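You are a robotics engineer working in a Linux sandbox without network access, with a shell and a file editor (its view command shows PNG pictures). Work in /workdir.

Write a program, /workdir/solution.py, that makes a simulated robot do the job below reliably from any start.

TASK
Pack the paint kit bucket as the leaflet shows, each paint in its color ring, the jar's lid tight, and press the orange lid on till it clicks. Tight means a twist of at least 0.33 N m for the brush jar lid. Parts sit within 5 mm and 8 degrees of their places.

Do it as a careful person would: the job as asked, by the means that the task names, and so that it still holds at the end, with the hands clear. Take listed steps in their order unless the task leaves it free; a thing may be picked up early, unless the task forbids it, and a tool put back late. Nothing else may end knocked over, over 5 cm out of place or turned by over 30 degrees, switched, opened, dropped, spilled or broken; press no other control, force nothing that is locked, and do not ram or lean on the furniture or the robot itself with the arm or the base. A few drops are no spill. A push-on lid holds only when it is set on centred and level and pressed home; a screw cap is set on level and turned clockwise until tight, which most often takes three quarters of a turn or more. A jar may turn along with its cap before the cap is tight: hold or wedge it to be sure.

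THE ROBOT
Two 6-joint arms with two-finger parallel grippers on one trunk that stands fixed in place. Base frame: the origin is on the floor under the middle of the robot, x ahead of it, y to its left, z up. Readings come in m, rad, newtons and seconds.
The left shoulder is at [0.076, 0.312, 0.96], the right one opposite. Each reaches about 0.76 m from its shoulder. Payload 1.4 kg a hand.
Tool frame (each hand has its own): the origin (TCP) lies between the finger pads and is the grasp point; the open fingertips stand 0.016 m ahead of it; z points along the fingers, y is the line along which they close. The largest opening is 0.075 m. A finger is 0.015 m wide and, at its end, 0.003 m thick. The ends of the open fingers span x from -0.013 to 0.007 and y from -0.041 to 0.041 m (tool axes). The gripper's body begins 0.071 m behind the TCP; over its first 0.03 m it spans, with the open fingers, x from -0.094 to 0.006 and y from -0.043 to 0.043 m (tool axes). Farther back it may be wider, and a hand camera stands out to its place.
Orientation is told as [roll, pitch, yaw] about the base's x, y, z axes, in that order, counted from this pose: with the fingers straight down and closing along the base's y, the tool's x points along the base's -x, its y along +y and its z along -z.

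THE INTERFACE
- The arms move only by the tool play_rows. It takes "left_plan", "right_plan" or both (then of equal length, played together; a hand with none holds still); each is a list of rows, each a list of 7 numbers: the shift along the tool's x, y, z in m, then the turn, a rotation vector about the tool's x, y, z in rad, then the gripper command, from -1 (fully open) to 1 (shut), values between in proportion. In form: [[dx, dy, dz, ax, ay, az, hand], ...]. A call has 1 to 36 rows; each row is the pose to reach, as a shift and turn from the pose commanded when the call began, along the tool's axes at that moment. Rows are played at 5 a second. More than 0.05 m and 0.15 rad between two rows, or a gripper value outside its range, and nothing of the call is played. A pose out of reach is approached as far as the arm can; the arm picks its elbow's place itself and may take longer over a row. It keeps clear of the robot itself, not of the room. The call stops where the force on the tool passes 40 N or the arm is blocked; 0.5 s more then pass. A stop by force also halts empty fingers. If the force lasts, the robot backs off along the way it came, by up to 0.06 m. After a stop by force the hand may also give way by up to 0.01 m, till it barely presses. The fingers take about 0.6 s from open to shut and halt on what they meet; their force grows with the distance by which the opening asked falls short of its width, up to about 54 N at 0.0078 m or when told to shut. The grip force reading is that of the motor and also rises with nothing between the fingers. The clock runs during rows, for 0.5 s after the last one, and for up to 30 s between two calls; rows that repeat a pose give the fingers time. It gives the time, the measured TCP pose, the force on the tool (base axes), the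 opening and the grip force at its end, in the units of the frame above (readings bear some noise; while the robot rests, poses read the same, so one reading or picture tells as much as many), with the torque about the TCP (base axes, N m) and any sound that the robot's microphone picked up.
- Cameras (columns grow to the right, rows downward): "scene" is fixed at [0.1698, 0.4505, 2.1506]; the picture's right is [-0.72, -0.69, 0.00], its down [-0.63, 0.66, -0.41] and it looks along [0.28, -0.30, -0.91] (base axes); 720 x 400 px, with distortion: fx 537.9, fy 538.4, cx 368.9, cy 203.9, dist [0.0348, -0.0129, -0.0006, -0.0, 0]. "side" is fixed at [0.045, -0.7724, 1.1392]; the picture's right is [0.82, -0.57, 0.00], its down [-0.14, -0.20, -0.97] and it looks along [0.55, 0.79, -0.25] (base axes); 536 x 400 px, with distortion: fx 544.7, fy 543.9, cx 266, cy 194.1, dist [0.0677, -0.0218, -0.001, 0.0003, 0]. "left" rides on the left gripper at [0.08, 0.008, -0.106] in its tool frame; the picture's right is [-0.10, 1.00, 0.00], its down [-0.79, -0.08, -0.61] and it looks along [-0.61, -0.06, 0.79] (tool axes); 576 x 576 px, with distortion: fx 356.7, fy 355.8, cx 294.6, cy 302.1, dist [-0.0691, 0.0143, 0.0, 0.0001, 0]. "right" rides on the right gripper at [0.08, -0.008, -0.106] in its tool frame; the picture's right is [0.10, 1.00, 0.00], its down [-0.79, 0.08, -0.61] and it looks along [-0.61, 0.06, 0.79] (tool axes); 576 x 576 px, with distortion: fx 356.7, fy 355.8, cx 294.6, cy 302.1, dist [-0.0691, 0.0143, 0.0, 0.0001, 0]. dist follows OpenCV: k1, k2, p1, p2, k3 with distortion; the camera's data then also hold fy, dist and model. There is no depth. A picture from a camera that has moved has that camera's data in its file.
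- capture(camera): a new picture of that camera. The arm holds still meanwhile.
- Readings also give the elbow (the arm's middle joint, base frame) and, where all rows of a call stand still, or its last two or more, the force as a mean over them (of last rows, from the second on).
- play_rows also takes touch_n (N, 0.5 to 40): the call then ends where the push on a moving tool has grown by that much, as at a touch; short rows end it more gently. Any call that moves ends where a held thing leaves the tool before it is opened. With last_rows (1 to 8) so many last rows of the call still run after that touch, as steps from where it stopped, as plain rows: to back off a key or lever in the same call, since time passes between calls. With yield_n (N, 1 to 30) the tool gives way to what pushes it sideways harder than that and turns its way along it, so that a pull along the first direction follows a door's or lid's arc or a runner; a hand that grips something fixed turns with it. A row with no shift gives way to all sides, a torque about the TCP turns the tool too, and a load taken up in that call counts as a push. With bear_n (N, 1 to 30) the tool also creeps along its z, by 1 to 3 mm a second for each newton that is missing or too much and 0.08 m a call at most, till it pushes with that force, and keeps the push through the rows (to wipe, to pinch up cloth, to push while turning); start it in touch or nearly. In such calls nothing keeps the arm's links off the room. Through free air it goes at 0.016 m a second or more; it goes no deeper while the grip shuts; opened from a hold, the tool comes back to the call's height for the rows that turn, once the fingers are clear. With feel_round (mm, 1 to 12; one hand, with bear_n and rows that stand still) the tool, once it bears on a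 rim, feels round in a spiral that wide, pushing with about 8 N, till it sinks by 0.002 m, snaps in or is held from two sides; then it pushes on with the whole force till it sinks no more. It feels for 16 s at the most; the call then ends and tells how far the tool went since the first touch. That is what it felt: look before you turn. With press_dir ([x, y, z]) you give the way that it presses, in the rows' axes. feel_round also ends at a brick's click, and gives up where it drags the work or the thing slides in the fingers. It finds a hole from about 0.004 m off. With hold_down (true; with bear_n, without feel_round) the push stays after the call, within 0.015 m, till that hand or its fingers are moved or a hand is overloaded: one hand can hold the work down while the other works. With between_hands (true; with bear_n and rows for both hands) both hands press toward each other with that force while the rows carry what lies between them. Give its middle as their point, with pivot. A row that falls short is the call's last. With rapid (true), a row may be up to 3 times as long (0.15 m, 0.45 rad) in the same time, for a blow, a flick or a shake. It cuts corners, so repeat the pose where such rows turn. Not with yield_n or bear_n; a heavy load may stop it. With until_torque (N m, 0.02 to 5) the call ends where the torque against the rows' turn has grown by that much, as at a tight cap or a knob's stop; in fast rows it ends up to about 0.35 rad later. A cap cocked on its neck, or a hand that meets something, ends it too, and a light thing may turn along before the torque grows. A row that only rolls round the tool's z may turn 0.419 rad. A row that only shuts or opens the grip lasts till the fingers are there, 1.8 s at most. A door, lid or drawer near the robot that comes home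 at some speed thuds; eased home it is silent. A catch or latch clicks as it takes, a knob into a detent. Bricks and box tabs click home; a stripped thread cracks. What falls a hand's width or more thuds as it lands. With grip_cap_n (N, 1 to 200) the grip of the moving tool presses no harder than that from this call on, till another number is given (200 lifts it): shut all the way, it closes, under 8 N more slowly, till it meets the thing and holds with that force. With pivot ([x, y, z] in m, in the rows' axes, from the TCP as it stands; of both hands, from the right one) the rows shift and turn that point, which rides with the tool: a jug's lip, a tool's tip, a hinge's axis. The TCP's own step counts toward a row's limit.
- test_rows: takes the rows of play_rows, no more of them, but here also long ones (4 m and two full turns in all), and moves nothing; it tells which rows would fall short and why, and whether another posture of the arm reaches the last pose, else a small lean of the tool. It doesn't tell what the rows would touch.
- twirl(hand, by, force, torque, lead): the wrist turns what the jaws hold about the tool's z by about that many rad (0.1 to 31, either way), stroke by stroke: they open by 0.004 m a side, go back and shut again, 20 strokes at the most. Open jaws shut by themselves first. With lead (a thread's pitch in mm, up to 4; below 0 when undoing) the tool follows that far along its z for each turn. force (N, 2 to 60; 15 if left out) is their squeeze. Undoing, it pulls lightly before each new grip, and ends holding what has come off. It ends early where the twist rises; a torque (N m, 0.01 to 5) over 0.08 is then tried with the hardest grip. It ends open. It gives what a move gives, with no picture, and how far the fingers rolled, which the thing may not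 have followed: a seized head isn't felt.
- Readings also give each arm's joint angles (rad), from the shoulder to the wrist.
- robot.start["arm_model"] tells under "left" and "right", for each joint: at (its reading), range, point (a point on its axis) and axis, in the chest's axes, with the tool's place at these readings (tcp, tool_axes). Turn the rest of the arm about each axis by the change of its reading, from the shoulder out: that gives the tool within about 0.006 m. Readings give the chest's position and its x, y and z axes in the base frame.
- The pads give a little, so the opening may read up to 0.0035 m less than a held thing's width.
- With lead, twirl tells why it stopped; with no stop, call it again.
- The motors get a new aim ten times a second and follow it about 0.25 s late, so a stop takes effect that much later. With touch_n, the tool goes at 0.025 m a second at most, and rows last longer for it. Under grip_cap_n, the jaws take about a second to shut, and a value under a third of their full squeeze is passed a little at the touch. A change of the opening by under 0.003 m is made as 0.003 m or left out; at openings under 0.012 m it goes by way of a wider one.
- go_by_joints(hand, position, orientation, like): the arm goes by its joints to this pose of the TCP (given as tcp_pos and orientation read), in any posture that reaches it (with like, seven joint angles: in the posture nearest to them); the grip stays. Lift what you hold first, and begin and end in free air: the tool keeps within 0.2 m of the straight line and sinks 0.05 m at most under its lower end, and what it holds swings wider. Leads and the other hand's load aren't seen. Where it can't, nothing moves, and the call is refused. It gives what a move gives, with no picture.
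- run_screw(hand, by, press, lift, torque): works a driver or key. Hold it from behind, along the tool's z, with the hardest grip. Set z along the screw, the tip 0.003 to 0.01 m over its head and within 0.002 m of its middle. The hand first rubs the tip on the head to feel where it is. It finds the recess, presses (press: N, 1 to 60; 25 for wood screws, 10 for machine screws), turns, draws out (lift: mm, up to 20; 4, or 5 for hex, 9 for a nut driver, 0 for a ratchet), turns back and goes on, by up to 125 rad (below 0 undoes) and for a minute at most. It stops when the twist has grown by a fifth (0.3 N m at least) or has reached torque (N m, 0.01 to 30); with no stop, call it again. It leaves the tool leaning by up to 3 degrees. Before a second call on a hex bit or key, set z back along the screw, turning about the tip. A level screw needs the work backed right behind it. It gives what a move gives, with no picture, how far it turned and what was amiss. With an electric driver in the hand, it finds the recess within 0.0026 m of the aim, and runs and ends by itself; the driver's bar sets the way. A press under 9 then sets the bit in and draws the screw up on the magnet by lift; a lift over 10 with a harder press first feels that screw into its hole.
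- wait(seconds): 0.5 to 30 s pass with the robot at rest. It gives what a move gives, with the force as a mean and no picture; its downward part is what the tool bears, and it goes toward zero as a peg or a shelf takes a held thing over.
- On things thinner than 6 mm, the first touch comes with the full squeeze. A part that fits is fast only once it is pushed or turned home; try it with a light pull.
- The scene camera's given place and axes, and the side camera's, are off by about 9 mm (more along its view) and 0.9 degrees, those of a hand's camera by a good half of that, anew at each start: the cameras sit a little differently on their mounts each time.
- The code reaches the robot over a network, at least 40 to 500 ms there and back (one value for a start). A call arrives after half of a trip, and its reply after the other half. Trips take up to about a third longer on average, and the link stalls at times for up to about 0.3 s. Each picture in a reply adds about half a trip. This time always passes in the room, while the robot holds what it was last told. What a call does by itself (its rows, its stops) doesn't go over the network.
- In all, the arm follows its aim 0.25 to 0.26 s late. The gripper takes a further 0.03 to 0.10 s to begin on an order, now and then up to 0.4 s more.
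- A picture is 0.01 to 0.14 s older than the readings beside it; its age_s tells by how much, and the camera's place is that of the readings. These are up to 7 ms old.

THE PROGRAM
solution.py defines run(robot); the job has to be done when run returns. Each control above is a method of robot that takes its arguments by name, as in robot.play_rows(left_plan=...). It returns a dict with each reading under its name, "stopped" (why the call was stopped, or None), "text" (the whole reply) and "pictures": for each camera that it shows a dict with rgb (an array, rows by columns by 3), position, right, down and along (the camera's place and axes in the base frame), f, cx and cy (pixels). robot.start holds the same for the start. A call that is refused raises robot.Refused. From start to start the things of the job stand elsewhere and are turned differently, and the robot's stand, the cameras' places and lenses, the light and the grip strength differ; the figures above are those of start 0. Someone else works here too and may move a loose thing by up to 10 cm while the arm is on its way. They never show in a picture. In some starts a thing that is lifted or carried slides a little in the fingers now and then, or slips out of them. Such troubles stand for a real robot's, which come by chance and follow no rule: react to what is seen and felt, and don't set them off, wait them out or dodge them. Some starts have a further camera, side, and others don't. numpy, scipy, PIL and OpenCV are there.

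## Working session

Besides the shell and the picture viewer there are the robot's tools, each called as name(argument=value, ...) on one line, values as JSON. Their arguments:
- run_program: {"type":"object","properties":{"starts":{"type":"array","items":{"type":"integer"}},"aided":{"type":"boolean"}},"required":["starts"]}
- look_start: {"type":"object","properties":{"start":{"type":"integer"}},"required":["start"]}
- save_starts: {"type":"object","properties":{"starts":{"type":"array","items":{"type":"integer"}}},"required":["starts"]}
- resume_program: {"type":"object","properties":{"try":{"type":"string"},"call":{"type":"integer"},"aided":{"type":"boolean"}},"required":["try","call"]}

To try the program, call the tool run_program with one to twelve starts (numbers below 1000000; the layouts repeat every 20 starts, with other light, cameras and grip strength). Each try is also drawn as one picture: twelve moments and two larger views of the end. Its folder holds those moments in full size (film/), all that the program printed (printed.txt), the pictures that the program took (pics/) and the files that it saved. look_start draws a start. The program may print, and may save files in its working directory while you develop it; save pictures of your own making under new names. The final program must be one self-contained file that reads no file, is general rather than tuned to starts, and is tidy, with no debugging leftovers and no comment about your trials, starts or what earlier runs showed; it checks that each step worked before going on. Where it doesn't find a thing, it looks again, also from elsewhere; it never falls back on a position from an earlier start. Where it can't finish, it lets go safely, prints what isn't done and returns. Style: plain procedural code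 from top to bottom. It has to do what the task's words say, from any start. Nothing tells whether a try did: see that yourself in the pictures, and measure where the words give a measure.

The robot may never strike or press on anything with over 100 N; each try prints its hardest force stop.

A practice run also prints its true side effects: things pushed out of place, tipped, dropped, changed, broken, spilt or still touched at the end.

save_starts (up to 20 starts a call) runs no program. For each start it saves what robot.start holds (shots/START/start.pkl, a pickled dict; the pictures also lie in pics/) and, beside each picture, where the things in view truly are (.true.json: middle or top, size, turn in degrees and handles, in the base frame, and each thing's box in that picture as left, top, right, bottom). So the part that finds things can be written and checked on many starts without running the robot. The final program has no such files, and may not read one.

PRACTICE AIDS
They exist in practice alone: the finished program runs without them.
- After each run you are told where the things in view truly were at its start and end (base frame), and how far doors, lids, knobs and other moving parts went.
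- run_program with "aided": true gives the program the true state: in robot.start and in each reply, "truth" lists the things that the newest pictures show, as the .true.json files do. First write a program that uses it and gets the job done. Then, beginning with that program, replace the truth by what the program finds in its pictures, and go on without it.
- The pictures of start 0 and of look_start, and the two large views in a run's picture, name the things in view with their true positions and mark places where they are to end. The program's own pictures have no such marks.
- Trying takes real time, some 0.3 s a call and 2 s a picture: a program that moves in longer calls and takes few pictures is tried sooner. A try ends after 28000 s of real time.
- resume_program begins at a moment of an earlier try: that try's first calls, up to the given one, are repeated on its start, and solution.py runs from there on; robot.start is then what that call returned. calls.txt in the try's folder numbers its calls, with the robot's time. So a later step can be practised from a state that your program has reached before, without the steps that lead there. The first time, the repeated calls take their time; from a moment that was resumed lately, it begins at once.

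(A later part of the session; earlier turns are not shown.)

```bash
cd /workdir; cat src/e_move.py src/f_plan.py
```

```text
# ---------------------------------------------------------------- moving the arms

SHOULDER = np.eye(6)[1]
RUN_UPS = np.array(np.meshgrid([1, -1], [0], *[[1, -1]] * 4)).reshape(6, -1).T


def heed(w, reply):
    """Takes in the readings of a reply."""
    w.reply = reply
    w.clicks += any(line.startswith("heard") and ("snap" in line or "click" in line) for line in reply["text"].splitlines())
    for hand, arm in w.arms.items():
        q = solve(arm, tool_reading(reply, hand), np.array(reply[hand + "_joint angles"])[JOINTS])[0][0]
        keep, shake = np.exp(-norm(q - arm.q) / 0.6), arm.slots[2]
        w.x[shake] *= keep
        w.P[shake, :] *= keep
        w.P[:, shake] *= keep
        loosen(w, shake, SHAKE * np.sqrt(1 - keep ** 2))
        arm.way = np.clip(arm.way + (q - arm.q) / 0.003, -1, 1)
        arm.q, arm.opening = q, reply[hand + "_opening"]
    refresh(w, w.x)


def rows_for(arm, aims):
    steps = inv(chain(arm, arm.aim)[0]) @ chain(arm, np.array(aims))[0]
    return np.c_[steps[:, :3, 3], rotvec(steps), np.full(len(steps), arm.grip)].tolist()


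def play(w, arm, aims, **options):
    """Plays joint aims as rows. Returns whether all of them were played."""
    reply = w.robot.play_rows(**{arm.name + "_plan": rows_for(arm, aims)}, **options)
    heed(w, reply)
    whole = not reply["stopped"] and "out of reach" not in reply["text"]
    arm.aim, arm.strain = (aims[-1], arm.strain) if whole else (arm.q + arm.side * PLAY, np.zeros(6))
    for each in w.arms.values() if "now the measured one" in reply["text"] else ():
        each.aim, each.side, each.strain = each.q, np.zeros(6), np.zeros(6)
    return whole


def strain_for(arm, q, push):
    """How far the aim has to lie beyond the soft joints for the tool to push down with this force."""
    T, points, axes = chain(arm, q)
    return np.cross(axes, T[:3, 3] - points) @ (-push * Z) / STIFFNESS


def travel(w, arm, path, pace=1.0, rest=2, push=0.0):
    """Goes through a list of joint readings. The aim runs ahead of each moving joint by the play that friction gives it."""
    corners, q, moved = [arm.aim], arm.q, 0
    arm.side = np.where(SHOULDER, np.clip((arm.aim - arm.q - arm.strain) / PLAY, -1, 1), arm.side)
    for target in path:
        step = np.where(np.abs(target - q) > 7e-4, target - q, 0)
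        side, strain = np.sign(step), strain_for(arm, target, push)
        corners.append(corners[-1] + (side - arm.side) * PLAY)
        corners.append(corners[-1] + step + strain - arm.strain)
        q, arm.side, arm.strain, moved = q + step, side, strain, moved + np.abs(step)
    line = np.concatenate([[corners[0]], *[between(a, b, 8) for a, b in zip(corners, corners[1:])]])
    T = chain(arm, line)[0]
    strides = gap(T[:-1], T[1:])
    effort = np.maximum(norm(strides[:, :3]) / 0.04, norm(strides[:, 3:]) / 0.12)
    slack = np.arange(len(effort)) // 8 % 2 == 0
    clock = np.r_[0, np.cumsum(effort / np.where(slack, 1, pace) + 1e-9)]
    ticks = np.r_[between(0, clock[-1] - min(0.35, 0.3 * clock[-1]), int(np.ceil(clock[-1]))), [clock[-1]] * rest, clock[-1]]
    aims = np.clip(np.stack([np.interp(ticks, clock, column) for column in line.T], 1), *(arm.limits + [-0.08, -0.02]).T)
    whole = all(play(w, arm, aims[k:k + 36]) for k in range(0, len(aims), 36))
    if whole:
        arm.way = np.where((moved > 0.02) & (arm.side != 0), arm.side, arm.way)
        refresh(w, w.x)
    return whole


def ease(w, arm):
    """Lets the aim sink back to where the arm is, so that it neither bears nor presses."""
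    arm.side, arm.strain = np.zeros((2, 6))
    play(w, arm, between(arm.aim, arm.q, 1 + int(np.abs(arm.aim - arm.q).sum() / 0.06)))


def set_fingers(w, arm, opening):
    arm.grip = float(np.clip(1 - opening / 0.0375, -1, 1))
    play(w, arm, [arm.aim] * 3)


def miss_of(arm, T, point):
    """The shift of a point of the tool, and the turn, that are missing to the pose T."""
    return np.r_[apply(T, point) - apply(arm.T, point), rotvec(T @ inv(arm.T))]


def off_line(miss, slant):
    """How bad a miss is for a tool that is going to come down along a slant."""
    return norm((miss - miss[2] * np.multiply(slant, [1, 1, 0, 1, 1, 1])) * [1, 1, 0.22, 0.035, 0.035, 0.035])


def home_in(w, arm, T, point=np.zeros(3), within=MM, slant=0):
    """Brings the tool to a nearby pose by the readings, caring most for one of its points. Returns the miss there.

    The joints stick on short moves, so the tool comes down on the pose with a run-up in each joint but the stiffest.
    """
    for _ in range(3):
        miss = miss_of(arm, T, point)
        if off_line(miss, slant) < within:
            break
        tool, points, axes = chain(arm, arm.q)
        J = np.c_[np.cross(axes, apply(tool, point) - points), 0.08 * axes] * np.abs(RUN_UPS[:1].T)
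        steer = np.linalg.solve(J @ J.T + 0.008 ** 2 * np.eye(6), J * [1, 1, 1, 0.08, 0.08, 0.08])
        target, sinking = arm.q + steer @ miss, -0.012 * steer[:, 2]
        if norm(miss * [1, 1, 0.7, 0.3, 0.3, 0.3]) > 0.009:
            target, margin = (a[0] for a in reach(w, arm, T, arm.q))
            if margin < 0.02:
                break
        runs = np.where(np.abs(sinking) > 0.015, sinking, 0.015 * RUN_UPS)
        run = runs[(norm((runs - sinking) @ J[:, :3]) + 0.5 * MM * (np.sign(runs) != arm.side).sum(1)).argmin()]
        target = target - np.abs(RUN_UPS[0]) * (np.sign(run) - arm.way) * w.x[arm.joint_slot[12:]]
        travel(w, arm, [target - run, target], 0.15)
    return miss_of(arm, T, point)


# ---------------------------------------------------------------- keeping clear

def gripper(arm, opening):
    """Points on the hand in its tool frame, each with the room that it needs."""
    ribs = np.array([[(6.5, 0, 15), (7.5, 0, -15), (8, 1, -31), (8, 2, -55), (8, 3, -70)],
                     [(6.5, 2.5, 15), (8, 7, -15), (8, 13, -31), (8.5, 22, -55), (8.5, 24, -70)],
                     [(-6, 0, 15), (-29, 0, -15), (-45, 1, -31), (-94, 3, -54), (-94, 3, -70)],
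                     [(-6, 2.5, 15), (-29, 5, -15), (-45, 10, -31), (-94, 20, -54), (-94, 20, -70)]]) * MM
    faces = np.concatenate(between(ribs[:2], ribs[2:], 4)[:3])
    finger = np.concatenate([between(a, b, int(norm(b - a) / pitch) + 1) for lines, pitch in ((ribs, 4 * MM), (faces, 12 * MM))
                             for line in lines for a, b in zip(line, line[1:])] + [ribs[:, 0]])
    corners = np.array([(6, 45, -71), (-94, 45, -71), (-94, -45, -71), (6, -45, -71), (6, 45, -71)]) * MM
    body = np.concatenate([between(a, b, 14) for a, b in zip(corners, corners[1:])] + [between(corners[0], corners[2], 6)])
    balls = np.r_[between((-44 * MM, 0, -0.08), (-44 * MM, 0, -0.26), 6), between((0, 0, -0.14), arm.given_mount[:3, 3], 5)]
    P = np.concatenate([*on_fingers(finger, opening), body, balls])
    needs = np.r_[np.where(P[:-11, 2] > 8 * MM, -4, 0), [38] * 6, [8] * 4, 18] * MM
    return P, needs


def clearance(arm, T, opening, things, load=None, far=0.012):
    """The least room that the hand, with the points of a load, has among things at each of the poses T, up to far."""
    P, needs = gripper(arm, opening)
    floor = 0.15 * np.clip(-P[:, 2], 0, 0.08)
    if load is not None:
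        P, needs, floor = np.r_[P, load], np.pad(needs, (0, len(load))), np.pad(floor, (0, len(load)))
    P = apply(T, P)
    standing, bulky = [t for t in things if t.name != "mat"], needs > 0
    space = np.empty(P.shape[:-1])
    space[..., bulky], space[..., ~bulky] = room(standing, P[..., bulky, :], 0.065), room(standing, P[..., ~bulky, :], far)
    return ((np.minimum(space, P[..., 2] - floor) if len(standing) < len(things) else space) - needs).min(-1, initial=far)


def tip_point(w, arm):
    """The point of the tool that matters most: the foot of what it holds, else the grasp point."""
    return apply(inv(arm.T), w.things[arm.holds].T[:3, 3]) if arm.holds else np.zeros(3)


def column(w, arm, T, lifts, near):
    """Joint readings for the pose T raised by each lift, leaning forward no more than the arm needs; None where it can't."""
    pivot = apply(T, tip_point(w, arm))
    across = np.cross(unit(np.r_[pivot[:2] - arm.points[0, :2], 0]), Z)
    leans = frame(pivot) @ spin(across, np.arange(0, 42, 3) * DEG) @ frame(-pivot) @ T
    q, margin = reach(w, arm, np.stack([raised(leans, dz) for dz in lifts]), near)
    good = margin.reshape(len(lifts), -1) > 0.05
    return [row[fine.argmax()] if fine.any() else None for row, fine in zip(q.reshape(len(lifts), -1, 6), good)]


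def droop(thing):
    """How far an end of a held thing may sink if it swivels in the fingers. The bucket is carried low all the same."""
    return 0.25 * thing.high[1] * (thing.name != "bucket")


def load_of(w, arm):
    """Points of what a hand holds, in its tool frame: as it hangs, and as it may droop."""
    thing = w.things[arm.holds]
    return apply(inv(arm.T) @ raised(thing.T, np.array([0, -droop(thing)])), thing.skin[::3]).reshape(-1, 3)


def go_over(w, arm, T):
    """Takes the tool up, across and down to the pose T, as low as is safe. Returns whether it got there."""
    goal, arm.watches = column(w, arm, T, [0], None)[0], False
    if goal is None:
        return False
    things, load = known(w, family(w, arm.name)), load_of(w, arm) if arm.holds else None
    heights = np.arange(min(arm.T[2, 3], T[2, 3]), 0.34, 0.02)
    up = column(w, arm, arm.T, np.maximum(heights - arm.T[2, 3], 0), arm.q)
    down = column(w, arm, T, np.maximum(heights - T[2, 3], 0), goal)
    ways = [k for k in range(len(heights)) if up[k] is not None and down[k] is not None]
    if not ways:
        return False
    opening = arm.opening if arm.holds else max(arm.opening, 0.0375 * (1 - arm.grip))
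    rooms = [clearance(arm, true_tool(w, arm, between(up[k], down[k], 24)), opening, things, load, 0.025).min() for k in ways]
    top = ways[np.argmax(np.array(rooms) - 1e-5 * np.arange(len(ways)))]
    pace = 0.7 if arm.holds else 1.0
    rising = [up[k] for k in ways if k <= top and heights[k] > arm.T[2, 3] + 5 * MM]
    sinking = [down[k] for k in ways[::-1] if k < top and heights[k] > T[2, 3] + 5 * MM] + [goal]
    if rising and not travel(w, arm, rising, pace, rest=0):
        return False
    if heights[top] < T[2, 3] + 5 * MM:
        return travel(w, arm, [goal], pace)
    return travel(w, arm, [down[top]], pace, rest=0) and travel(w, arm, sinking, 0.6 * pace)


def pointing(position, bearing, lean):
    """The tool's pose at a position, its fingers leaning from straight down toward a bearing."""
    return frame(position) @ spin(Z, bearing) @ spin(-Y, lean) @ DOWN


def park(w, arm):
    """Takes an arm out of the way, to its own side."""
    side = np.sign(arm.points[0, 1])
    T = pointing(np.r_[arm.points[0, :2] + [0.21, 0.19 * side], 0.25], 0.5 * side, 0)
    if norm(arm.T[:3, 3] - T[:3, 3]) > 0.07:
        go_over(w, arm, T)


def other_arm(w, arm):
    return next(other for other in w.arms.values() if other is not arm)


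def make_way(w, arm):
    park(w, other_arm(w, arm))
# ---------------------------------------------------------------- choosing grasps and spots

PAD = np.array([-2, 0, 5]) * MM
LEANS = np.array([-45, -30, -20, -10, 0, 8, 15, 22, 30, 37, 45, 52, 60]) * DEG
AWKWARD = 0.5 * np.abs(LEANS - 5 * DEG) + 2 * np.maximum(np.abs(LEANS) - 30 * DEG, 0)
END_ON = 1.5 * np.maximum(-LEANS, 0)
GRIPS = dict(  # the point between the pads, the bearing and sideways slant of the fingers, and the width there
    paint=[((0, 0, 74), 0, 0, 26)], varnish=[((0, 0, 74), 0, 0, 32)], jar=[((0, 0, 70), 0, 0, 38.8)],
    cap=[((0, 0, 13), 0, 0, 45)], closed=[((0, 0, 76), 0, 0, 45)], dauber=[((0, 0, 28), 0, 0, 14)],
    brush=[((x, -8, z), yaw, slant, 16) for yaw in (90, -90)
           for x, z, slant in ((0, 12, 0), (2, 13.6, 20), (-2, 13.6, -20), (3.5, 14.6, 28), (-3.5, 14.6, -28))],
    caddy=[((0, y, 74), yaw, 0, 10.2) for y in (0, -15, 15) for yaw in (90, -90)],
    tray=[((0, 0, 26.5), yaw, 0, 9.2) for yaw in (90, -90)] + [((2, 0, 28), 0, 0, 56)],
    lid=[((0, y, 30), yaw, 0, 14) for y in (0, -15, 15) for yaw in (90, -90)],
    bucket=[((x, y, 122), 0, 0, 2.8) for x in (0, -20, 20) for y in (-108.4, 108.4)]
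    + [((-78, 0, 122), yaw, 0, 2.8) for yaw in (90, -90)])


def grasps_of(w, name, lying):
    """Each way to hold a thing: the tool's pose in the thing's frame, the width there, and what speaks against it."""
    grasps, widths, against, size = [], [], [], w.things[name].high / MM
    kind = "paint" if name in PAINTS else "closed" if name == w.things["cap"].parent else name.split()[0]
    waist = [((0, 0, size[2] / 2), 0, slant, 2 * size[0]) for slant in (90, -90) if lying and name in HOLES]
    for point, yaw, slant, width in GRIPS[kind] + waist:
        grasps.append(frame(np.multiply(point, MM)) @ spin(Y, slant * DEG) @ pointing(np.zeros(3), yaw * DEG, LEANS) @ frame(-PAD))
        widths.append(np.full(len(LEANS), width * MM))
        against.append((name != "bucket") * abs(point[1]) / 100 + abs(slant) % 90 / 40 + AWKWARD
                       + (name in HOLES and not lying) * END_ON)
    return np.concatenate(grasps), np.concatenate(widths), np.concatenate(against)


def alike(name, T):
    """The poses that come to the same as T for a thing: all turns of it if it is round."""
    return T @ spin(Z, np.arange(0, 1 if name in TURNS else 360, 15) * DEG)


def merits(w, arm, T, opening, things, lift, target=()):
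    """How good tool poses T are, there and on the way up by lift: -1 if out of reach, the room lacking if too tight."""
    shape, T = T.shape[:-2], T.reshape(-1, 4, 4)
    opening, merit = np.broadcast_to(opening, shape).ravel(), np.full(len(T), -1.0)
    k = np.flatnonzero((T[:, 2, 2] < -0.3) & (norm(apply(T, [(-0.044, 0, -0.24)])[:, 0, :2] - arm.points[0, :2]) < 0.56))
    margin = np.zeros(len(T))
    for dz in (0, lift):
        if len(k):
            found = reach(w, arm, raised(T[k], dz))[1]
            margin[k] = np.minimum(margin[k], found) if dz else found
            k = k[margin[k] > 0.07]
    standing = [t for t in things if t.name != "mat"]
    for width in np.unique(opening[k]):
        m = k[opening[k] == width]
        space = np.min([clearance(arm, raised(T[m], dz), width, standing) for dz in (0, 0.015, 0.04)], 0)
        least = np.minimum(space, clearance(arm, T[m], width, [w.things["mat"], *target]))
        merit[m] = np.where(least > 0, 1.5 * np.sqrt(np.clip(space / 0.012, 0, 1)) + 0.8 * np.minimum(margin[m] / 0.2, 1), least)
    return merit.reshape(shape)


def sighted(arm, merit, T, spot, things):
    """The merits of tool poses T, lessened where other things hide a spot from the hand's camera."""
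    eyes = apply(T[merit > 0], [arm.given_mount[:3, 3]])
    lines = eyes + (spot - eyes) * np.linspace(0, 0.88, 24)[:, None]
    merit[merit > 0] *= np.where(room(things, lines, 0.005).min(1) > 3 * MM, 1, 0.4)
    return merit


def steady(w, arm, merit, T):
    """The merits of tool poses T, lessened where the elbow is nearly straight, which makes the tool wander."""
    if (merit > 0).any():
        merit[merit > 0] *= np.interp(reach(w, arm, T[merit > 0])[0][:, 2], [0.55, 1.0], [0.25, 1])
    return merit


def holds_on(w, name, T, things, cramped=False):
    """For each hand the grasps that it can take on a thing at T, with their merits and the tool's poses.

    In a cramped place the fingers open less, and may graze what stands beside them.
    """
    grasps, widths, against = grasps_of(w, name, T[2, 2] < 0.5)
    openings = np.minimum(widths + (0.01 if cramped else 0.03 if name in SOFT else 0.018), 0.075)
    tools, holds = alike(name, T)[None] @ grasps[:, None], []
    for arm in (arm for arm in w.arms.values() if arm.holds in (None, name)):
        merit = merits(w, arm, tools, openings[:, None] - 0.008 * cramped, things, 0.03, [posed(w, name, T)])
        merit = sighted(arm, merit, tools, apply(T, w.things[name].high * [0, 0, 0.7]), things)
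        best, k = (merit - 1e-3 * norm(rotvec(tools @ DOWN))).argmax(1), np.flatnonzero(merit.max(1) > 0)
        if len(k):
            holds.append(Record(arm=arm, merit=merit.max(1)[k], tools=tools[k, best[k]], grasps=grasps[k], widths=widths[k],
                                openings=openings[k], against=against[k]))
    return holds


def holds_now(w, name, things):
    """The same for a thing where it is; if it is in a hand, just that grasp."""
    thing = w.things[name]
    if thing.parent not in HANDS:
        return holds_on(w, name, thing.T, things) or holds_on(w, name, thing.T, things, cramped=True)
    arm = w.arms[thing.parent]
    return [Record(arm=arm, merit=np.array([2.0]), tools=arm.T[None], grasps=(inv(thing.T) @ arm.T)[None],
                   widths=np.array([arm.width]), openings=np.array([arm.width]), against=np.zeros(1))]


def leaving(w, arm, name, seat, things, grasps, widths):
    """For each grasp its best merit at a seat, and the thing's pose, turn and drop for that."""
    turns, drops = alike(name, np.eye(4)), np.linspace(0, seat.drop, 3 if seat.drop else 1)
    poses = np.concatenate([raised(seat_pose(w, seat) @ turns, dz) for dz in drops])
    merit = np.concatenate([merits(w, arm, part[None] @ grasps[:, None], widths[:, None] + seat.spare, things, seat.entry - dz + 0.008)
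                            for part, dz in zip(np.split(poses, len(drops)), drops)], 1)
    poised = raised(seat_pose(w, seat), seat.entry + 5 * MM)
    tools = (poised @ np.tile(turns, (len(drops), 1, 1)))[None] @ grasps[:, None]
    merit = sighted(arm, steady(w, arm, merit, tools) if seat.entry else merit, tools, poised[:3, 3], things)
    merit = np.where(merit > 0, merit * (1 - 6 * np.repeat(drops, len(turns))), merit)
    best = (merit - 1e-4 * norm(rotvec(poses[None] @ grasps[:, None] @ DOWN))).argmax(1)
    return merit.max(1), turns[best % len(turns)], drops[best // len(turns)]


def seat_on(parent, local, entry=0.0, drop=0.0, hands=HANDS, hidden=False, slack=2 * MM):
    """A place for a thing.

    entry is how far above it the thing begins to go in, drop how far it may be let fall, and slack about how far
    off it may be and still go in. A hidden seat can't be seen by the hand that brings the thing.
    spare is how much wider than the thing the fingers open to let go.
    """
    return Record(parent=parent, local=local, entry=entry, drop=drop, hands=hands, hidden=hidden, slack=slack,
                  spare=(4 if parent == "tray" else 7) * MM)


def seat_pose(w, seat):
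    return node_of(w, seat.parent, w.x)[0] @ seat.local


def plan_carry(w, name, holds, seat, things):
    """The best of these holds to take a thing to a seat, or None."""
    best = None
    for hold in (hold for hold in holds if hold.arm.name in seat.hands):
        there = leaving(w, hold.arm, name, seat, things, hold.grasps, hold.widths)[0]
        total = np.where(there > 0, 2 + np.minimum(there, hold.merit) + 0.3 * (there + hold.merit) - hold.against, 0)
        i = total.argmax()
        if total[i] > (best.merit if best else 0):
            best = Record(arm=hold.arm, tool=hold.tools[i], width=hold.widths[i], opening=hold.openings[i], merit=total[i])
    return best
```

```bash
cd /workdir; cat src/g_find.py
```

```text
# ---------------------------------------------------------------- finding things

LARGE = ["lid", "caddy", "tray", "bucket"]
PLAIN = 0.6


def rests_of(thing):
    """How a thing may rest on the mat: upright, or also on its side, top toward the robot, if it is a round one."""
    side = frame(thing.high[0] * Z) @ spin(-Y, np.pi / 2) @ frame(-thing.high[2] / 2 * Z)
    return [np.eye(4), side] if thing.known and thing.name not in (*TURNS, "cap") else [np.eye(4)]


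def locate(w, names, pics, centre=None, radius=None):
    """Searches pictures for things, on the whole mat or round a centre. The plainest finds are taken first."""
    if centre is None:
        mat = w.things["mat"]
        centre, radius = mat.T[:2, 3], np.abs(mat.T[:2, :2]) @ mat.high[:2]

    def best(name):
        return max((search(w, pic, name, centre, radius, rest) for pic in pics for rest in rests_of(w.things[name])),
                   key=lambda find: find[0])

    finds, taken = {name: best(name) for name in names}, []
    for _ in range(3 * len(names)):
        name = max(finds, key=lambda n: finds[n][0], default=None)
        if name is None or finds[name][0] < PLAIN:
            break
        T = finds.pop(name)[1]
        if vacant(w, name, T[:3, 3], 0.005):
            turns = T @ spin(Z, np.arange(symmetry(name)) * 2 * np.pi / symmetry(name))
            put(w, name, None, turns[norm(rotvec(turns @ inv(w.things[name].T))).argmin()], 5 * ON_MAT)
            taken.append(name)
        else:
            finds[name] = best(name)
    return taken


def view_from(w, arm, spot):
    """Takes a picture from high up, with a spot of the table near its middle."""
    toward = spot[:2] - arm.points[0, :2]
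    out = np.clip(norm(toward) - 0.08, 0.25, 0.42)
    stand, lean = arm.points[0, :2] + unit(toward) * out, np.clip(1.8 * (norm(toward) - out), 12 * DEG, 35 * DEG)
    make_way(w, arm)
    go_over(w, arm, pointing(np.r_[stand, 0.235], np.arctan2(*toward[::-1]), lean))
    if arm.opening < 0.07:
        set_fingers(w, arm, 0.075)
    return look(w, arm.name)


def watch_pose(w, arm, seat):
    """A pose for the other hand from which its camera sees the held thing go into its seat, or None."""
    watcher, thing = other_arm(w, arm), w.things[arm.holds]
    poised = raised(seat_pose(w, seat), seat.entry + 5 * MM)
    foot = apply(poised, thing.skin[thing.skin[:, 2] < 5 * MM])
    foot, things = foot[::1 + len(foot) // 12], known(w, ["mat", thing.name])
    P, needs = gripper(arm, arm.opening)
    busy = poised @ inv(thing.T) @ arm.T
    hand = KDTree(np.concatenate([apply(raised(busy, dz), P) for dz in (0, 0.05, 0.1)]))
    bearings = -np.sign(watcher.points[0, 1]) * np.arange(45, 121, 15) * DEG
    best, best_merit = None, 0
    for distance in (0.26, 0.3, 0.34, 0.38):
        T = np.concatenate([pointing(poised[:3, 3], b, np.arange(2, 43, 8) * DEG) for b in bearings])
        T = T @ frame(distance * np.array([0.3, 0, -0.95]) - watcher.mount[:3, 3])
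        for pose in T[(reach(w, watcher, T)[1] > 0.12) & (clearance(watcher, T, 0.075, things, far=0.03) > 0.025)]:
            lines = foot + (apply(pose, watcher.mount[:3, 3]) - foot) * np.linspace(0.03, 0.8, 45)[:, None, None]
            free = np.minimum(room(things, lines), KDTree(apply(busy, P)).query(lines)[0] - 4 * MM).min(0) > 2 * MM
            merit = free.mean() / distance
            if merit > best_merit and hand.query(apply(pose, P))[0].min() > 0.07:
                best, best_merit = pose, merit
    return best


def views(w, arms):
    """Pictures of each arm's half of the mat."""
    mat = w.things["mat"].T[:3, 3]
    for arm in arms:
        for y in (0.33, 0.07):
            yield view_from(w, arm, mat + [-0.05, y * np.sign(arm.points[0, 1]), 0])


def find_mat(w, pic):
    """Finds the mat in the picture from above, trying other heights of the table if need be."""
    found = []
    for rise in (0, -0.04, 0.04, -0.08, 0.08):
        trial = altered(pic, C=raised(pic.C, -rise))
        found.append((*search(w, trial, "mat", (0.58, 0), (0.15, 0.15)), rise))
        if found[-1][0] > 0.2:
            break
    _, T, rise = max(found, key=lambda find: find[0])
    if T is None:
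        raise RuntimeError("the mat was not found")
    w.level += rise
    put(w, "mat", None, T, 20 * ON_MAT * [1, 1, 0, 0, 0, 0.2])
    pic.C = raised(pic.C, -rise)


def unknown(w):
    return [name for name, thing in w.things.items() if not thing.known]


def survey(w):
    """Finds the large things from above, and then all the rest from the hands."""
    for hand, arm in w.arms.items():
        prepare(w, hand, w.robot.start["pictures"][hand])
        park(w, arm)
    above = take_picture(w, "scene")
    find_mat(w, above)
    locate(w, LARGE, [above])
    for thing in known(w):
        loosen(w, thing.slot, 0.02 * ON_MAT * [1, 1, 0, 0, 0, 0.1])
    fit(w, above)
    pics = list(views(w, w.arms.values()))
    locate(w, [name for name in unknown(w) if name in LARGE], pics)
    locate(w, unknown(w), pics)
    for name in unknown(w):
        hunt(w, name)


def shows(pic, names, share=0.4):
    """Whether a good share of these things' edges were where they should be in a picture."""
    return matched(pic.support, names) > share and sum(pic.support.get(name, (0, 0))[1] for name in names) >= 10


def missing(w, pic, thing):
    """Whether a picture shows plainly that a thing is not where it should be."""
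    if pic.support.get(thing.name, (0, 0))[1] <= 25 or shows(pic, [thing.name], 0.25):
        return False
    return agreement(pic, thing, known(w, [thing.name]), grey_of(w, pic)) < 0.25


def slid(w, pic, name):
    """Tries whether a held thing shows clearly better lower or higher in the fingers, and if so takes it to be there."""
    if shows(pic, family(w, name), 0.6) or pic.support.get(name, (0, 0))[1] <= 15:
        return False
    probe, others, grey = whole(w, name), known(w, family(w, name)), grey_of(w, pic)
    best, G = (agreement(pic, probe, others, grey) + 0.12, None), probe.G[:, probe.slot] * leeway(probe) * 2 * MM
    for probe.T in raised(probe.T, np.r_[-24:0:4, 4:25:4] * MM):
        probe.T = suited(w, pic, probe, others, G)
        best = max(best, (agreement(pic, probe, others, grey), probe.T), key=lambda find: find[0])
    if best[1] is not None:
        put(w, name, probe.parent, best[1], 1.5 * IN_HAND)
    return best[1] is not None


def perched(w, pic, name):
    """Tries whether a thing shows clearly better on the rim of its seat than in it, and if so takes it to be there."""
    thing = w.things[name]
    if thing.parent not in ("caddy", "tray") or shows(pic, family(w, name), 0.6):
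        return False
    rim = frame((seat_pose(w, SEATS[name])[2, 3] + SEATS[name].entry) * Z)
    score, T = search(w, pic, name, thing.T[:2, 3], np.array([0.025, 0.025]), rim)
    better = score > max(PLAIN, agreement(pic, whole(w, name), known(w, family(w, name)), grey_of(w, pic)) + 0.2)
    if better:
        put(w, name, thing.parent, T, IN_SEAT)
    return better


def observe(w, arm):
    """Looks with a hand's camera, and notes what is no longer where it stood."""
    pic = look(w, arm.name)
    if not shows(pic, w.things, 0.3):
        pic = look(w, arm.name)
    for thing in known(w, ["mat"]):
        if shows(pic, [thing.name], 0.55):
            thing.doubted = False
        elif thing.parent is None and missing(w, pic, thing):
            thing.doubted = True
    return pic


def found_anew(w, pic, name):
    """Searches round the place of a thing that fits a picture badly. A large one may half fit by its long edges alone."""
    thing = w.things[name]
    if shows(pic, family(w, name), 0.3 if thing.parent else 0.7 if name in LARGE else 0.5):
        return False
    return bool(locate(w, [name], [pic], thing.T[:2, 3], np.array([0.12, 0.12])))


def still_there(w, arm, name):
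    """Looks at a thing from close above, and tells whether it stands about where it was."""
    thing = w.things[name]
    before, pic = thing.T[:3, 3], observe(w, arm)
    if name in LARGE and found_anew(w, pic, name):
        pic = observe(w, arm)
    thing.doubted = not shows(pic, family(w, name))
    return not thing.doubted and norm(thing.T[:3, 3] - before) < 0.015


def hunt(w, name):
    """Looks for a lost thing from one place after another."""
    thing = w.things[name]
    arms = sorted((a for a in w.arms.values() if not a.holds), key=lambda a: norm(a.points[0] - thing.T[:3, 3]))
    if thing.known:
        pic = view_from(w, arms[0], thing.T[:3, 3])
        if perched(w, pic, name) or found_anew(w, pic, name) or shows(pic, family(w, name), 0.3 if thing.parent else 0.5):
            thing.doubted = False
            look(w, arms[0].name)
            return
    for pic in views(w, arms):
        if locate(w, [name], [pic]):
            return
    for arm in arms:
        park(w, arm)
    if not locate(w, [name], [look(w, "scene")]):
        raise RuntimeError(f"the {name} was not found")


def resting(T, rest=np.eye(4)):
    """The pose on the mat under T, with the same side up as the pose rest."""
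    return frame(np.r_[T[:2, 3], rest[2, 3]]) @ spin(Z, yaw_of(T @ inv(rest))) @ frame(R=rest[:3, :3])


def still_held(arm):
    return arm.opening > max(arm.shut - 0.003, MM)


def check_grips(w):
    """Notes a thing that has left the fingers. It is to be looked for under the hand."""
    for arm in w.arms.values():
        if arm.holds and not still_held(arm):
            thing, seat, arm.holds = w.things[arm.holds], SEATS.get(arm.holds), None
            if seat and norm((seat_pose(w, seat) - thing.T)[:2, 3]) < 0.012:
                put(w, thing.name, seat.parent, seat_pose(w, seat), IN_SEAT)
            else:
                put(w, thing.name, None, resting(thing.T), 5 * ON_MAT)
            thing.doubted = True


def settle_doubts(w):
    check_grips(w)
    for thing in known(w):
        if thing.doubted:
            hunt(w, thing.name)
```

```bash
cd /workdir; cat src/h_carry.py
```

```text
# ---------------------------------------------------------------- taking and setting down

POISED = 9 * MM
PECKS = np.array([(0, 0, 0), (0, 0, 0), (-1, 0, 0), (0, 1, 0), (1, 0, 0), (0, -1, 0),
                  (-1, 1, 0), (1, 1, 0), (1, -1, 0), (-1, -1, 0)])


def lifted(w, arm, T, heights, pace=0.5):
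    """Takes the tool straight through the pose T raised by each height."""
    path = [q for q in column(w, arm, T, heights, arm.q) if q is not None]
    return bool(path) and travel(w, arm, path, pace)


def approach(w, name, plan):
    """Brings the open fingers round a thing, by a look from above it and one from close by. Returns whether they are there."""
    arm, thing = plan.arm, w.things[name]
    start = thing.T
    grasp = inv(start) @ plan.tool
    others = known(w, ["mat", *family(w, name)])
    space = min(clearance(arm, plan.tool, plan.opening, others), 8 * MM)
    make_way(w, arm)
    arm.grip = 1 - plan.opening / 0.0375
    if not go_over(w, arm, raised(plan.tool, 0.05)) or not still_there(w, arm, name):
        return False
    if clearance(arm, thing.T @ grasp, plan.opening, others) < space - 2 * MM:
        return False
    home_in(w, arm, raised(thing.T @ grasp, 0.035), within=2.5 * MM)
    lifted(w, arm, thing.T @ grasp, [0.015, 0])
    for _ in range(3):
        if not shows(observe(w, arm), family(w, name), 0.3) or norm(thing.T[:3, 3] - start[:3, 3]) > 0.02:
            lifted(w, arm, arm.T, [0.025, 0.05])
            thing.doubted = True
            return False
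        if norm(miss_of(arm, thing.T @ grasp, PAD)[:3]) < 2 * MM:
            break
        if norm(home_in(w, arm, thing.T @ grasp, PAD, 1.2 * MM)[:3]) < 1.5 * MM:
            break
    return True


def clasp(w, plan):
    """Shuts the fingers. Unless they stop at the planned width, they open again and withdraw."""
    ease(w, plan.arm)
    set_fingers(w, plan.arm, 0)
    if max(plan.width - 0.008, MM) < plan.arm.opening < plan.width + 0.003:
        plan.arm.width, plan.arm.shut = plan.width, plan.arm.opening
        return True
    set_fingers(w, plan.arm, plan.opening)
    lifted(w, plan.arm, plan.arm.T, [0.025, 0.05])
    return False


def take(w, name, plan):
    """Grips a thing. Returns whether the fingers hold it."""
    arm, thing = plan.arm, w.things[name]
    grasp = inv(thing.T) @ plan.tool
    if not approach(w, name, plan):
        return False
    held = inv(arm.T) @ thing.T
    if not clasp(w, plan):
        loosen(w, thing.slot, 0.005 * ON_MAT)
        return False
    put(w, name, arm.name, arm.T @ clamped(held, grasp), IN_HAND)
    arm.holds = name
    return True


def clamped(held, grasp):
    """A thing's pose in the tool frame once the pads have centred it and squared it up."""
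    pinched = apply(grasp, PAD)
    across = held[:3, :3] @ grasp[:3, 1]
    R = turn(np.cross(across, Y)) @ held[:3, :3]
    return frame(apply(held, pinched) * [1, 0, 1] - R @ pinched, R)


def dip_of(w, arm):
    """How the held thing moves, per unit of height, when the shoulder alone turns. That is the arm's steadiest motion."""
    tool, points, axes = chain(arm, arm.q)
    twist = np.r_[np.cross(axes[1], apply(tool, tip_point(w, arm)) - points[1]), axes[1]]
    return twist / twist[2]


def goal_of(w, arm, seat, height, back=0.0):
    """The tool's pose that brings the held thing to a height over its seat, or so far back from there along the dip."""
    return nudged(raised(seat_pose(w, seat), height), back * dip_of(w, arm)) @ inv(w.things[arm.holds].T) @ arm.T


def poised_at(w, arm, seat):
    return goal_of(w, arm, seat, seat.entry - MM, POISED)


def short_of(w, arm, seat):
    return miss_of(arm, goal_of(w, arm, seat, 0), tip_point(w, arm))


def height_over(w, arm, seat):
    return -short_of(w, arm, seat)[2]


def all_clear(w, arm, seat):
    """Looks, and tells whether the thing is still held and all round its seat is as it was."""
    for onlooker in (arm, other_arm(w, arm)):
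        if (onlooker is arm or onlooker.watches) and slid(w, observe(w, onlooker), arm.holds):
            look(w, onlooker.name)
    spot = seat_pose(w, seat)[:3, 3]
    return still_held(arm) and not any(t.doubted and norm(t.T[:3, 3] - spot) < 0.3 for t in known(w))


def line_up(w, arm, seat, within):
    """Poises the held thing over its seat, by sight. Returns how far off it is, or None if not all is clear."""
    for _ in range(4):
        if not all_clear(w, arm, seat):
            return None
        off = off_line(miss_of(arm, poised_at(w, arm, seat), tip_point(w, arm)), dip_of(w, arm))
        if off < within:
            break
        off = off_line(home_in(w, arm, poised_at(w, arm, seat), tip_point(w, arm), 0.8 * within, dip_of(w, arm)), dip_of(w, arm))
    return off


def pressing(w, arm):
    return w.reply[arm.name + "_ft_force"][2] > 15


def sink_to(w, arm, seat, height, pace):
    """Lowers the held thing straight to a height over its seat. Returns how much is missing."""
    for _ in range(2):
        left = height_over(w, arm, seat) - height
        if left > 2 * MM and not pressing(w, arm):
            lifted(w, arm, arm.T, -between(0, min(left + 2 * MM, 0.06), 1 + int(left / 0.02)), pace)
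    return height_over(w, arm, seat) - height


def lower(w, arm, seat):
    """Lowers the held thing, feeling first whether it goes into its seat. Returns whether it did."""
    for _ in range(2):
        depth = height_over(w, arm, seat) - max(seat.entry - 8 * MM, -2 * MM)
        if depth > 4 * MM and not pressing(w, arm):
            travel(w, arm, [arm.q + SHOULDER * depth * norm(dip_of(w, arm)[3:])], 0.06)
    if seat.entry:
        inside = max(seat.entry - 0.014, seat.drop)
        if height_over(w, arm, seat) > seat.entry - 4 * MM or sink_to(w, arm, seat, inside, 0.06) > 5 * MM:
            return False
        look(w, arm.name)
        if height_over(w, arm, seat) > inside + 5 * MM or norm(short_of(w, arm, seat)[:2]) > 6 * MM:
            return False
    return sink_to(w, arm, seat, seat.drop, 0.3 if seat.entry else 0.15) < 0.012


def peck(w, arm, seat):
    """Tries the held thing on its seat, then round it, learning from each touch. Returns whether it went in."""
    within = 0.8 * MM + 0.2 * seat.slack if seat.entry else 3.5 * MM
    for aside in PECKS * seat.slack:
        off = line_up(w, arm, altered(seat, local=frame(aside) @ seat.local), within)
        if off is None:
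            break
        if off > 2 * within:
            continue
        if lower(w, arm, seat):
            return True
        ease(w, arm)
        thing, too_high = w.things[arm.holds], height_over(w, arm, seat) - seat.entry
        if too_high > 5 * MM:
            loosen(w, thing.slot, leeway(thing) * 6 * MM)
        if too_high > -5 * MM:
            touches(w, thing.name, seat.parent, seat.local[2, 3] + seat.entry)
        lifted(w, arm, arm.T, [seat.entry + POISED - height_over(w, arm, seat)])
    return False


def bring_in(w, arm, seat):
    """Takes the held thing into a seat without letting go. Returns the seat as it was used, or None if it failed."""
    thing = w.things[arm.holds]
    things = known(w, family(w, thing.name))
    merit, turned, drop = leaving(w, arm, thing.name, seat, things, (inv(thing.T) @ arm.T)[None], np.array([arm.width]))
    seat = altered(seat, local=seat.local @ turned[0], drop=drop[0])
    shaft = apply(raised(seat_pose(w, seat), np.arange(0, 0.14, 0.02)), thing.skin[::4])
    near = [apply(t.T, t.skin)[:, 2].max() for t in things if room([t], shaft).min() < 0.02]
    over = max(near, default=0) - seat_pose(w, seat)[2, 3] + 0.025
    descent = over - 0.008 - seat.entry - POISED
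    make_way(w, arm)
    if merit[0] < -4 * MM or not go_over(w, arm, goal_of(w, arm, seat, over + droop(thing))):
        return None
    post = watch_pose(w, arm, seat) if seat.hidden else None
    if post is not None:
        other_arm(w, arm).watches = go_over(w, other_arm(w, arm), post)
    if not all_clear(w, arm, seat):
        return None
    home_in(w, arm, raised(poised_at(w, arm, seat), descent), tip_point(w, arm), 2.5 * MM)
    lifted(w, arm, poised_at(w, arm, seat), between(descent, 0, 1 + int(abs(descent) / 0.03)))
    if peck(w, arm, seat):
        return seat
    ease(w, arm)
    lifted(w, arm, arm.T, between(0, descent + 0.008, 3))
    return None


def let_go(w, arm, seat):
    """Opens the fingers a little and lifts them off. Returns whether what they held is seen to stay in the seat."""
    thing, arm.holds = w.things[arm.holds], None
    if seat.parent:
        put(w, thing.name, seat.parent, seat_pose(w, seat), IN_SEAT)
    else:
        put(w, thing.name, None, resting(thing.T, seat.local), 2 * ON_MAT)
    ease(w, arm)
    set_fingers(w, arm, arm.width + seat.spare)
    lifted(w, arm, arm.T, [0.02, 0.045])
    pic = observe(w, arm)
    thing.doubted = perched(w, pic, thing.name) or missing(w, pic, thing)
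    return not thing.doubted


def set_down(w, arm, seat):
    """Puts the held thing in a seat and lets go. Returns whether it is seen to stand there."""
    seat = bring_in(w, arm, seat)
    return seat is not None and let_go(w, arm, seat)


def free_spots(w, name, things, hand, rest=np.eye(4)):
    """Poses on the mat with room for a thing, the roomiest and handiest first."""
    mat, skin = w.things["mat"], w.things[name].skin
    grid = np.mgrid[mat.low[0]:mat.high[0]:0.006, mat.low[1]:mat.high[1]:0.012, 0:1].reshape(3, -1).T
    turns = spin(Z, np.array([0, -90, 90] if name.startswith("brush") else [0, -65, 65] if rest[2, 3] else [0]) * DEG) @ rest
    T = (frame(apply(mat.T, grid) * [1, 1, 0])[:, None] @ turns).reshape(-1, 4, 4)
    far = norm(T[:, :2, 3] - w.arms[hand].points[0, :2])
    T, far = T[far < 0.56], far[far < 0.56]
    P = apply(T, skin[::1 + len(skin) // 40])
    space = room([t for t in things if t.name != "mat"], P).min(1)
    inner = apply(inv(mat.T), 0.7 * P + 0.3 * T[:, None, :3, 3])
    good = (space > 7 * MM) & vacant(w, name, T[:, :3, 3]) & (np.abs(inner[..., :2]) < mat.high[:2]).all((1, 2))
    spots = []
    for spot in T[good][np.argsort((np.maximum(far, 0.4) - 8 * np.minimum(space, 0.025))[good])]:
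        if all(norm(spot[:3, 3] - other[:3, 3]) > 0.05 or norm(spot[:3, 1] - other[:3, 1]) > 1 for other in spots):
            spots.append(spot)
    return spots


def stopover(w, name, seat, now, then, rest=np.eye(4)):
    """A free spot that a thing can be brought to among the things now, and later be taken from to its seat."""
    holds = holds_now(w, name, now)
    best, best_merit = None, 0
    for hand in HANDS:
        for spot in free_spots(w, name, now + then, hand, rest)[:6]:
            first = plan_carry(w, name, holds, seat_on(None, spot), now)
            onward = plan_carry(w, name, holds_on(w, name, spot, then), seat, then) if first or best_merit < 1 else None
            merit = onward and (first.merit + onward.merit if first else 0.1 * onward.merit)
            if merit and merit > best_merit:
                best, best_merit = seat_on(None, spot), merit
    if best is None:
        raise RuntimeError(f"no way was found to bring the {name} to its place")
    return best


def seated(w, name, seat):
    """Whether a thing is known to sit in a seat."""
    thing = w.things[name]
    lenience = 2 if name in HOLES else 1.4 if name == "cap" else 1
    off = gap(alike(name, seat_pose(w, seat)), thing.T) * [1, 1, 1, 1, 1, name in TURNS] / lenience
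    return thing.parent == seat.parent and not thing.doubted and norm(off[0, :3]) < 4.5 * MM and norm(off[:, 3:]).min() < 6.5 * DEG


def carry(w, name, choose_seat):
    """Brings a thing to the seat that choose_seat gives, by way of a free spot where no hand can do it in one go."""
    refusals = 0
    for _ in range(10):
        settle_doubts(w)
        things, goal = known(w, family(w, name)), choose_seat(w, name)
        if seated(w, name, goal):
            return
        holds = holds_now(w, name, things)
        seat, plan = goal, plan_carry(w, name, holds, goal, things)
        for rest in rests_of(w.things[name]):
            if not plan:
                seat = stopover(w, name, seat, things, things, rest)
                plan = plan_carry(w, name, holds, seat, things)
        if not plan or plan.arm.holds and refusals > 1:
            break
        if (plan.arm.holds or take(w, name, plan)) and set_down(w, plan.arm, seat) and seat is goal and not seat.parent:
            return
        refusals = refusals + 1 if plan.arm.holds else 0
    raise RuntimeError(f"the {name} could not be brought to its place")
```

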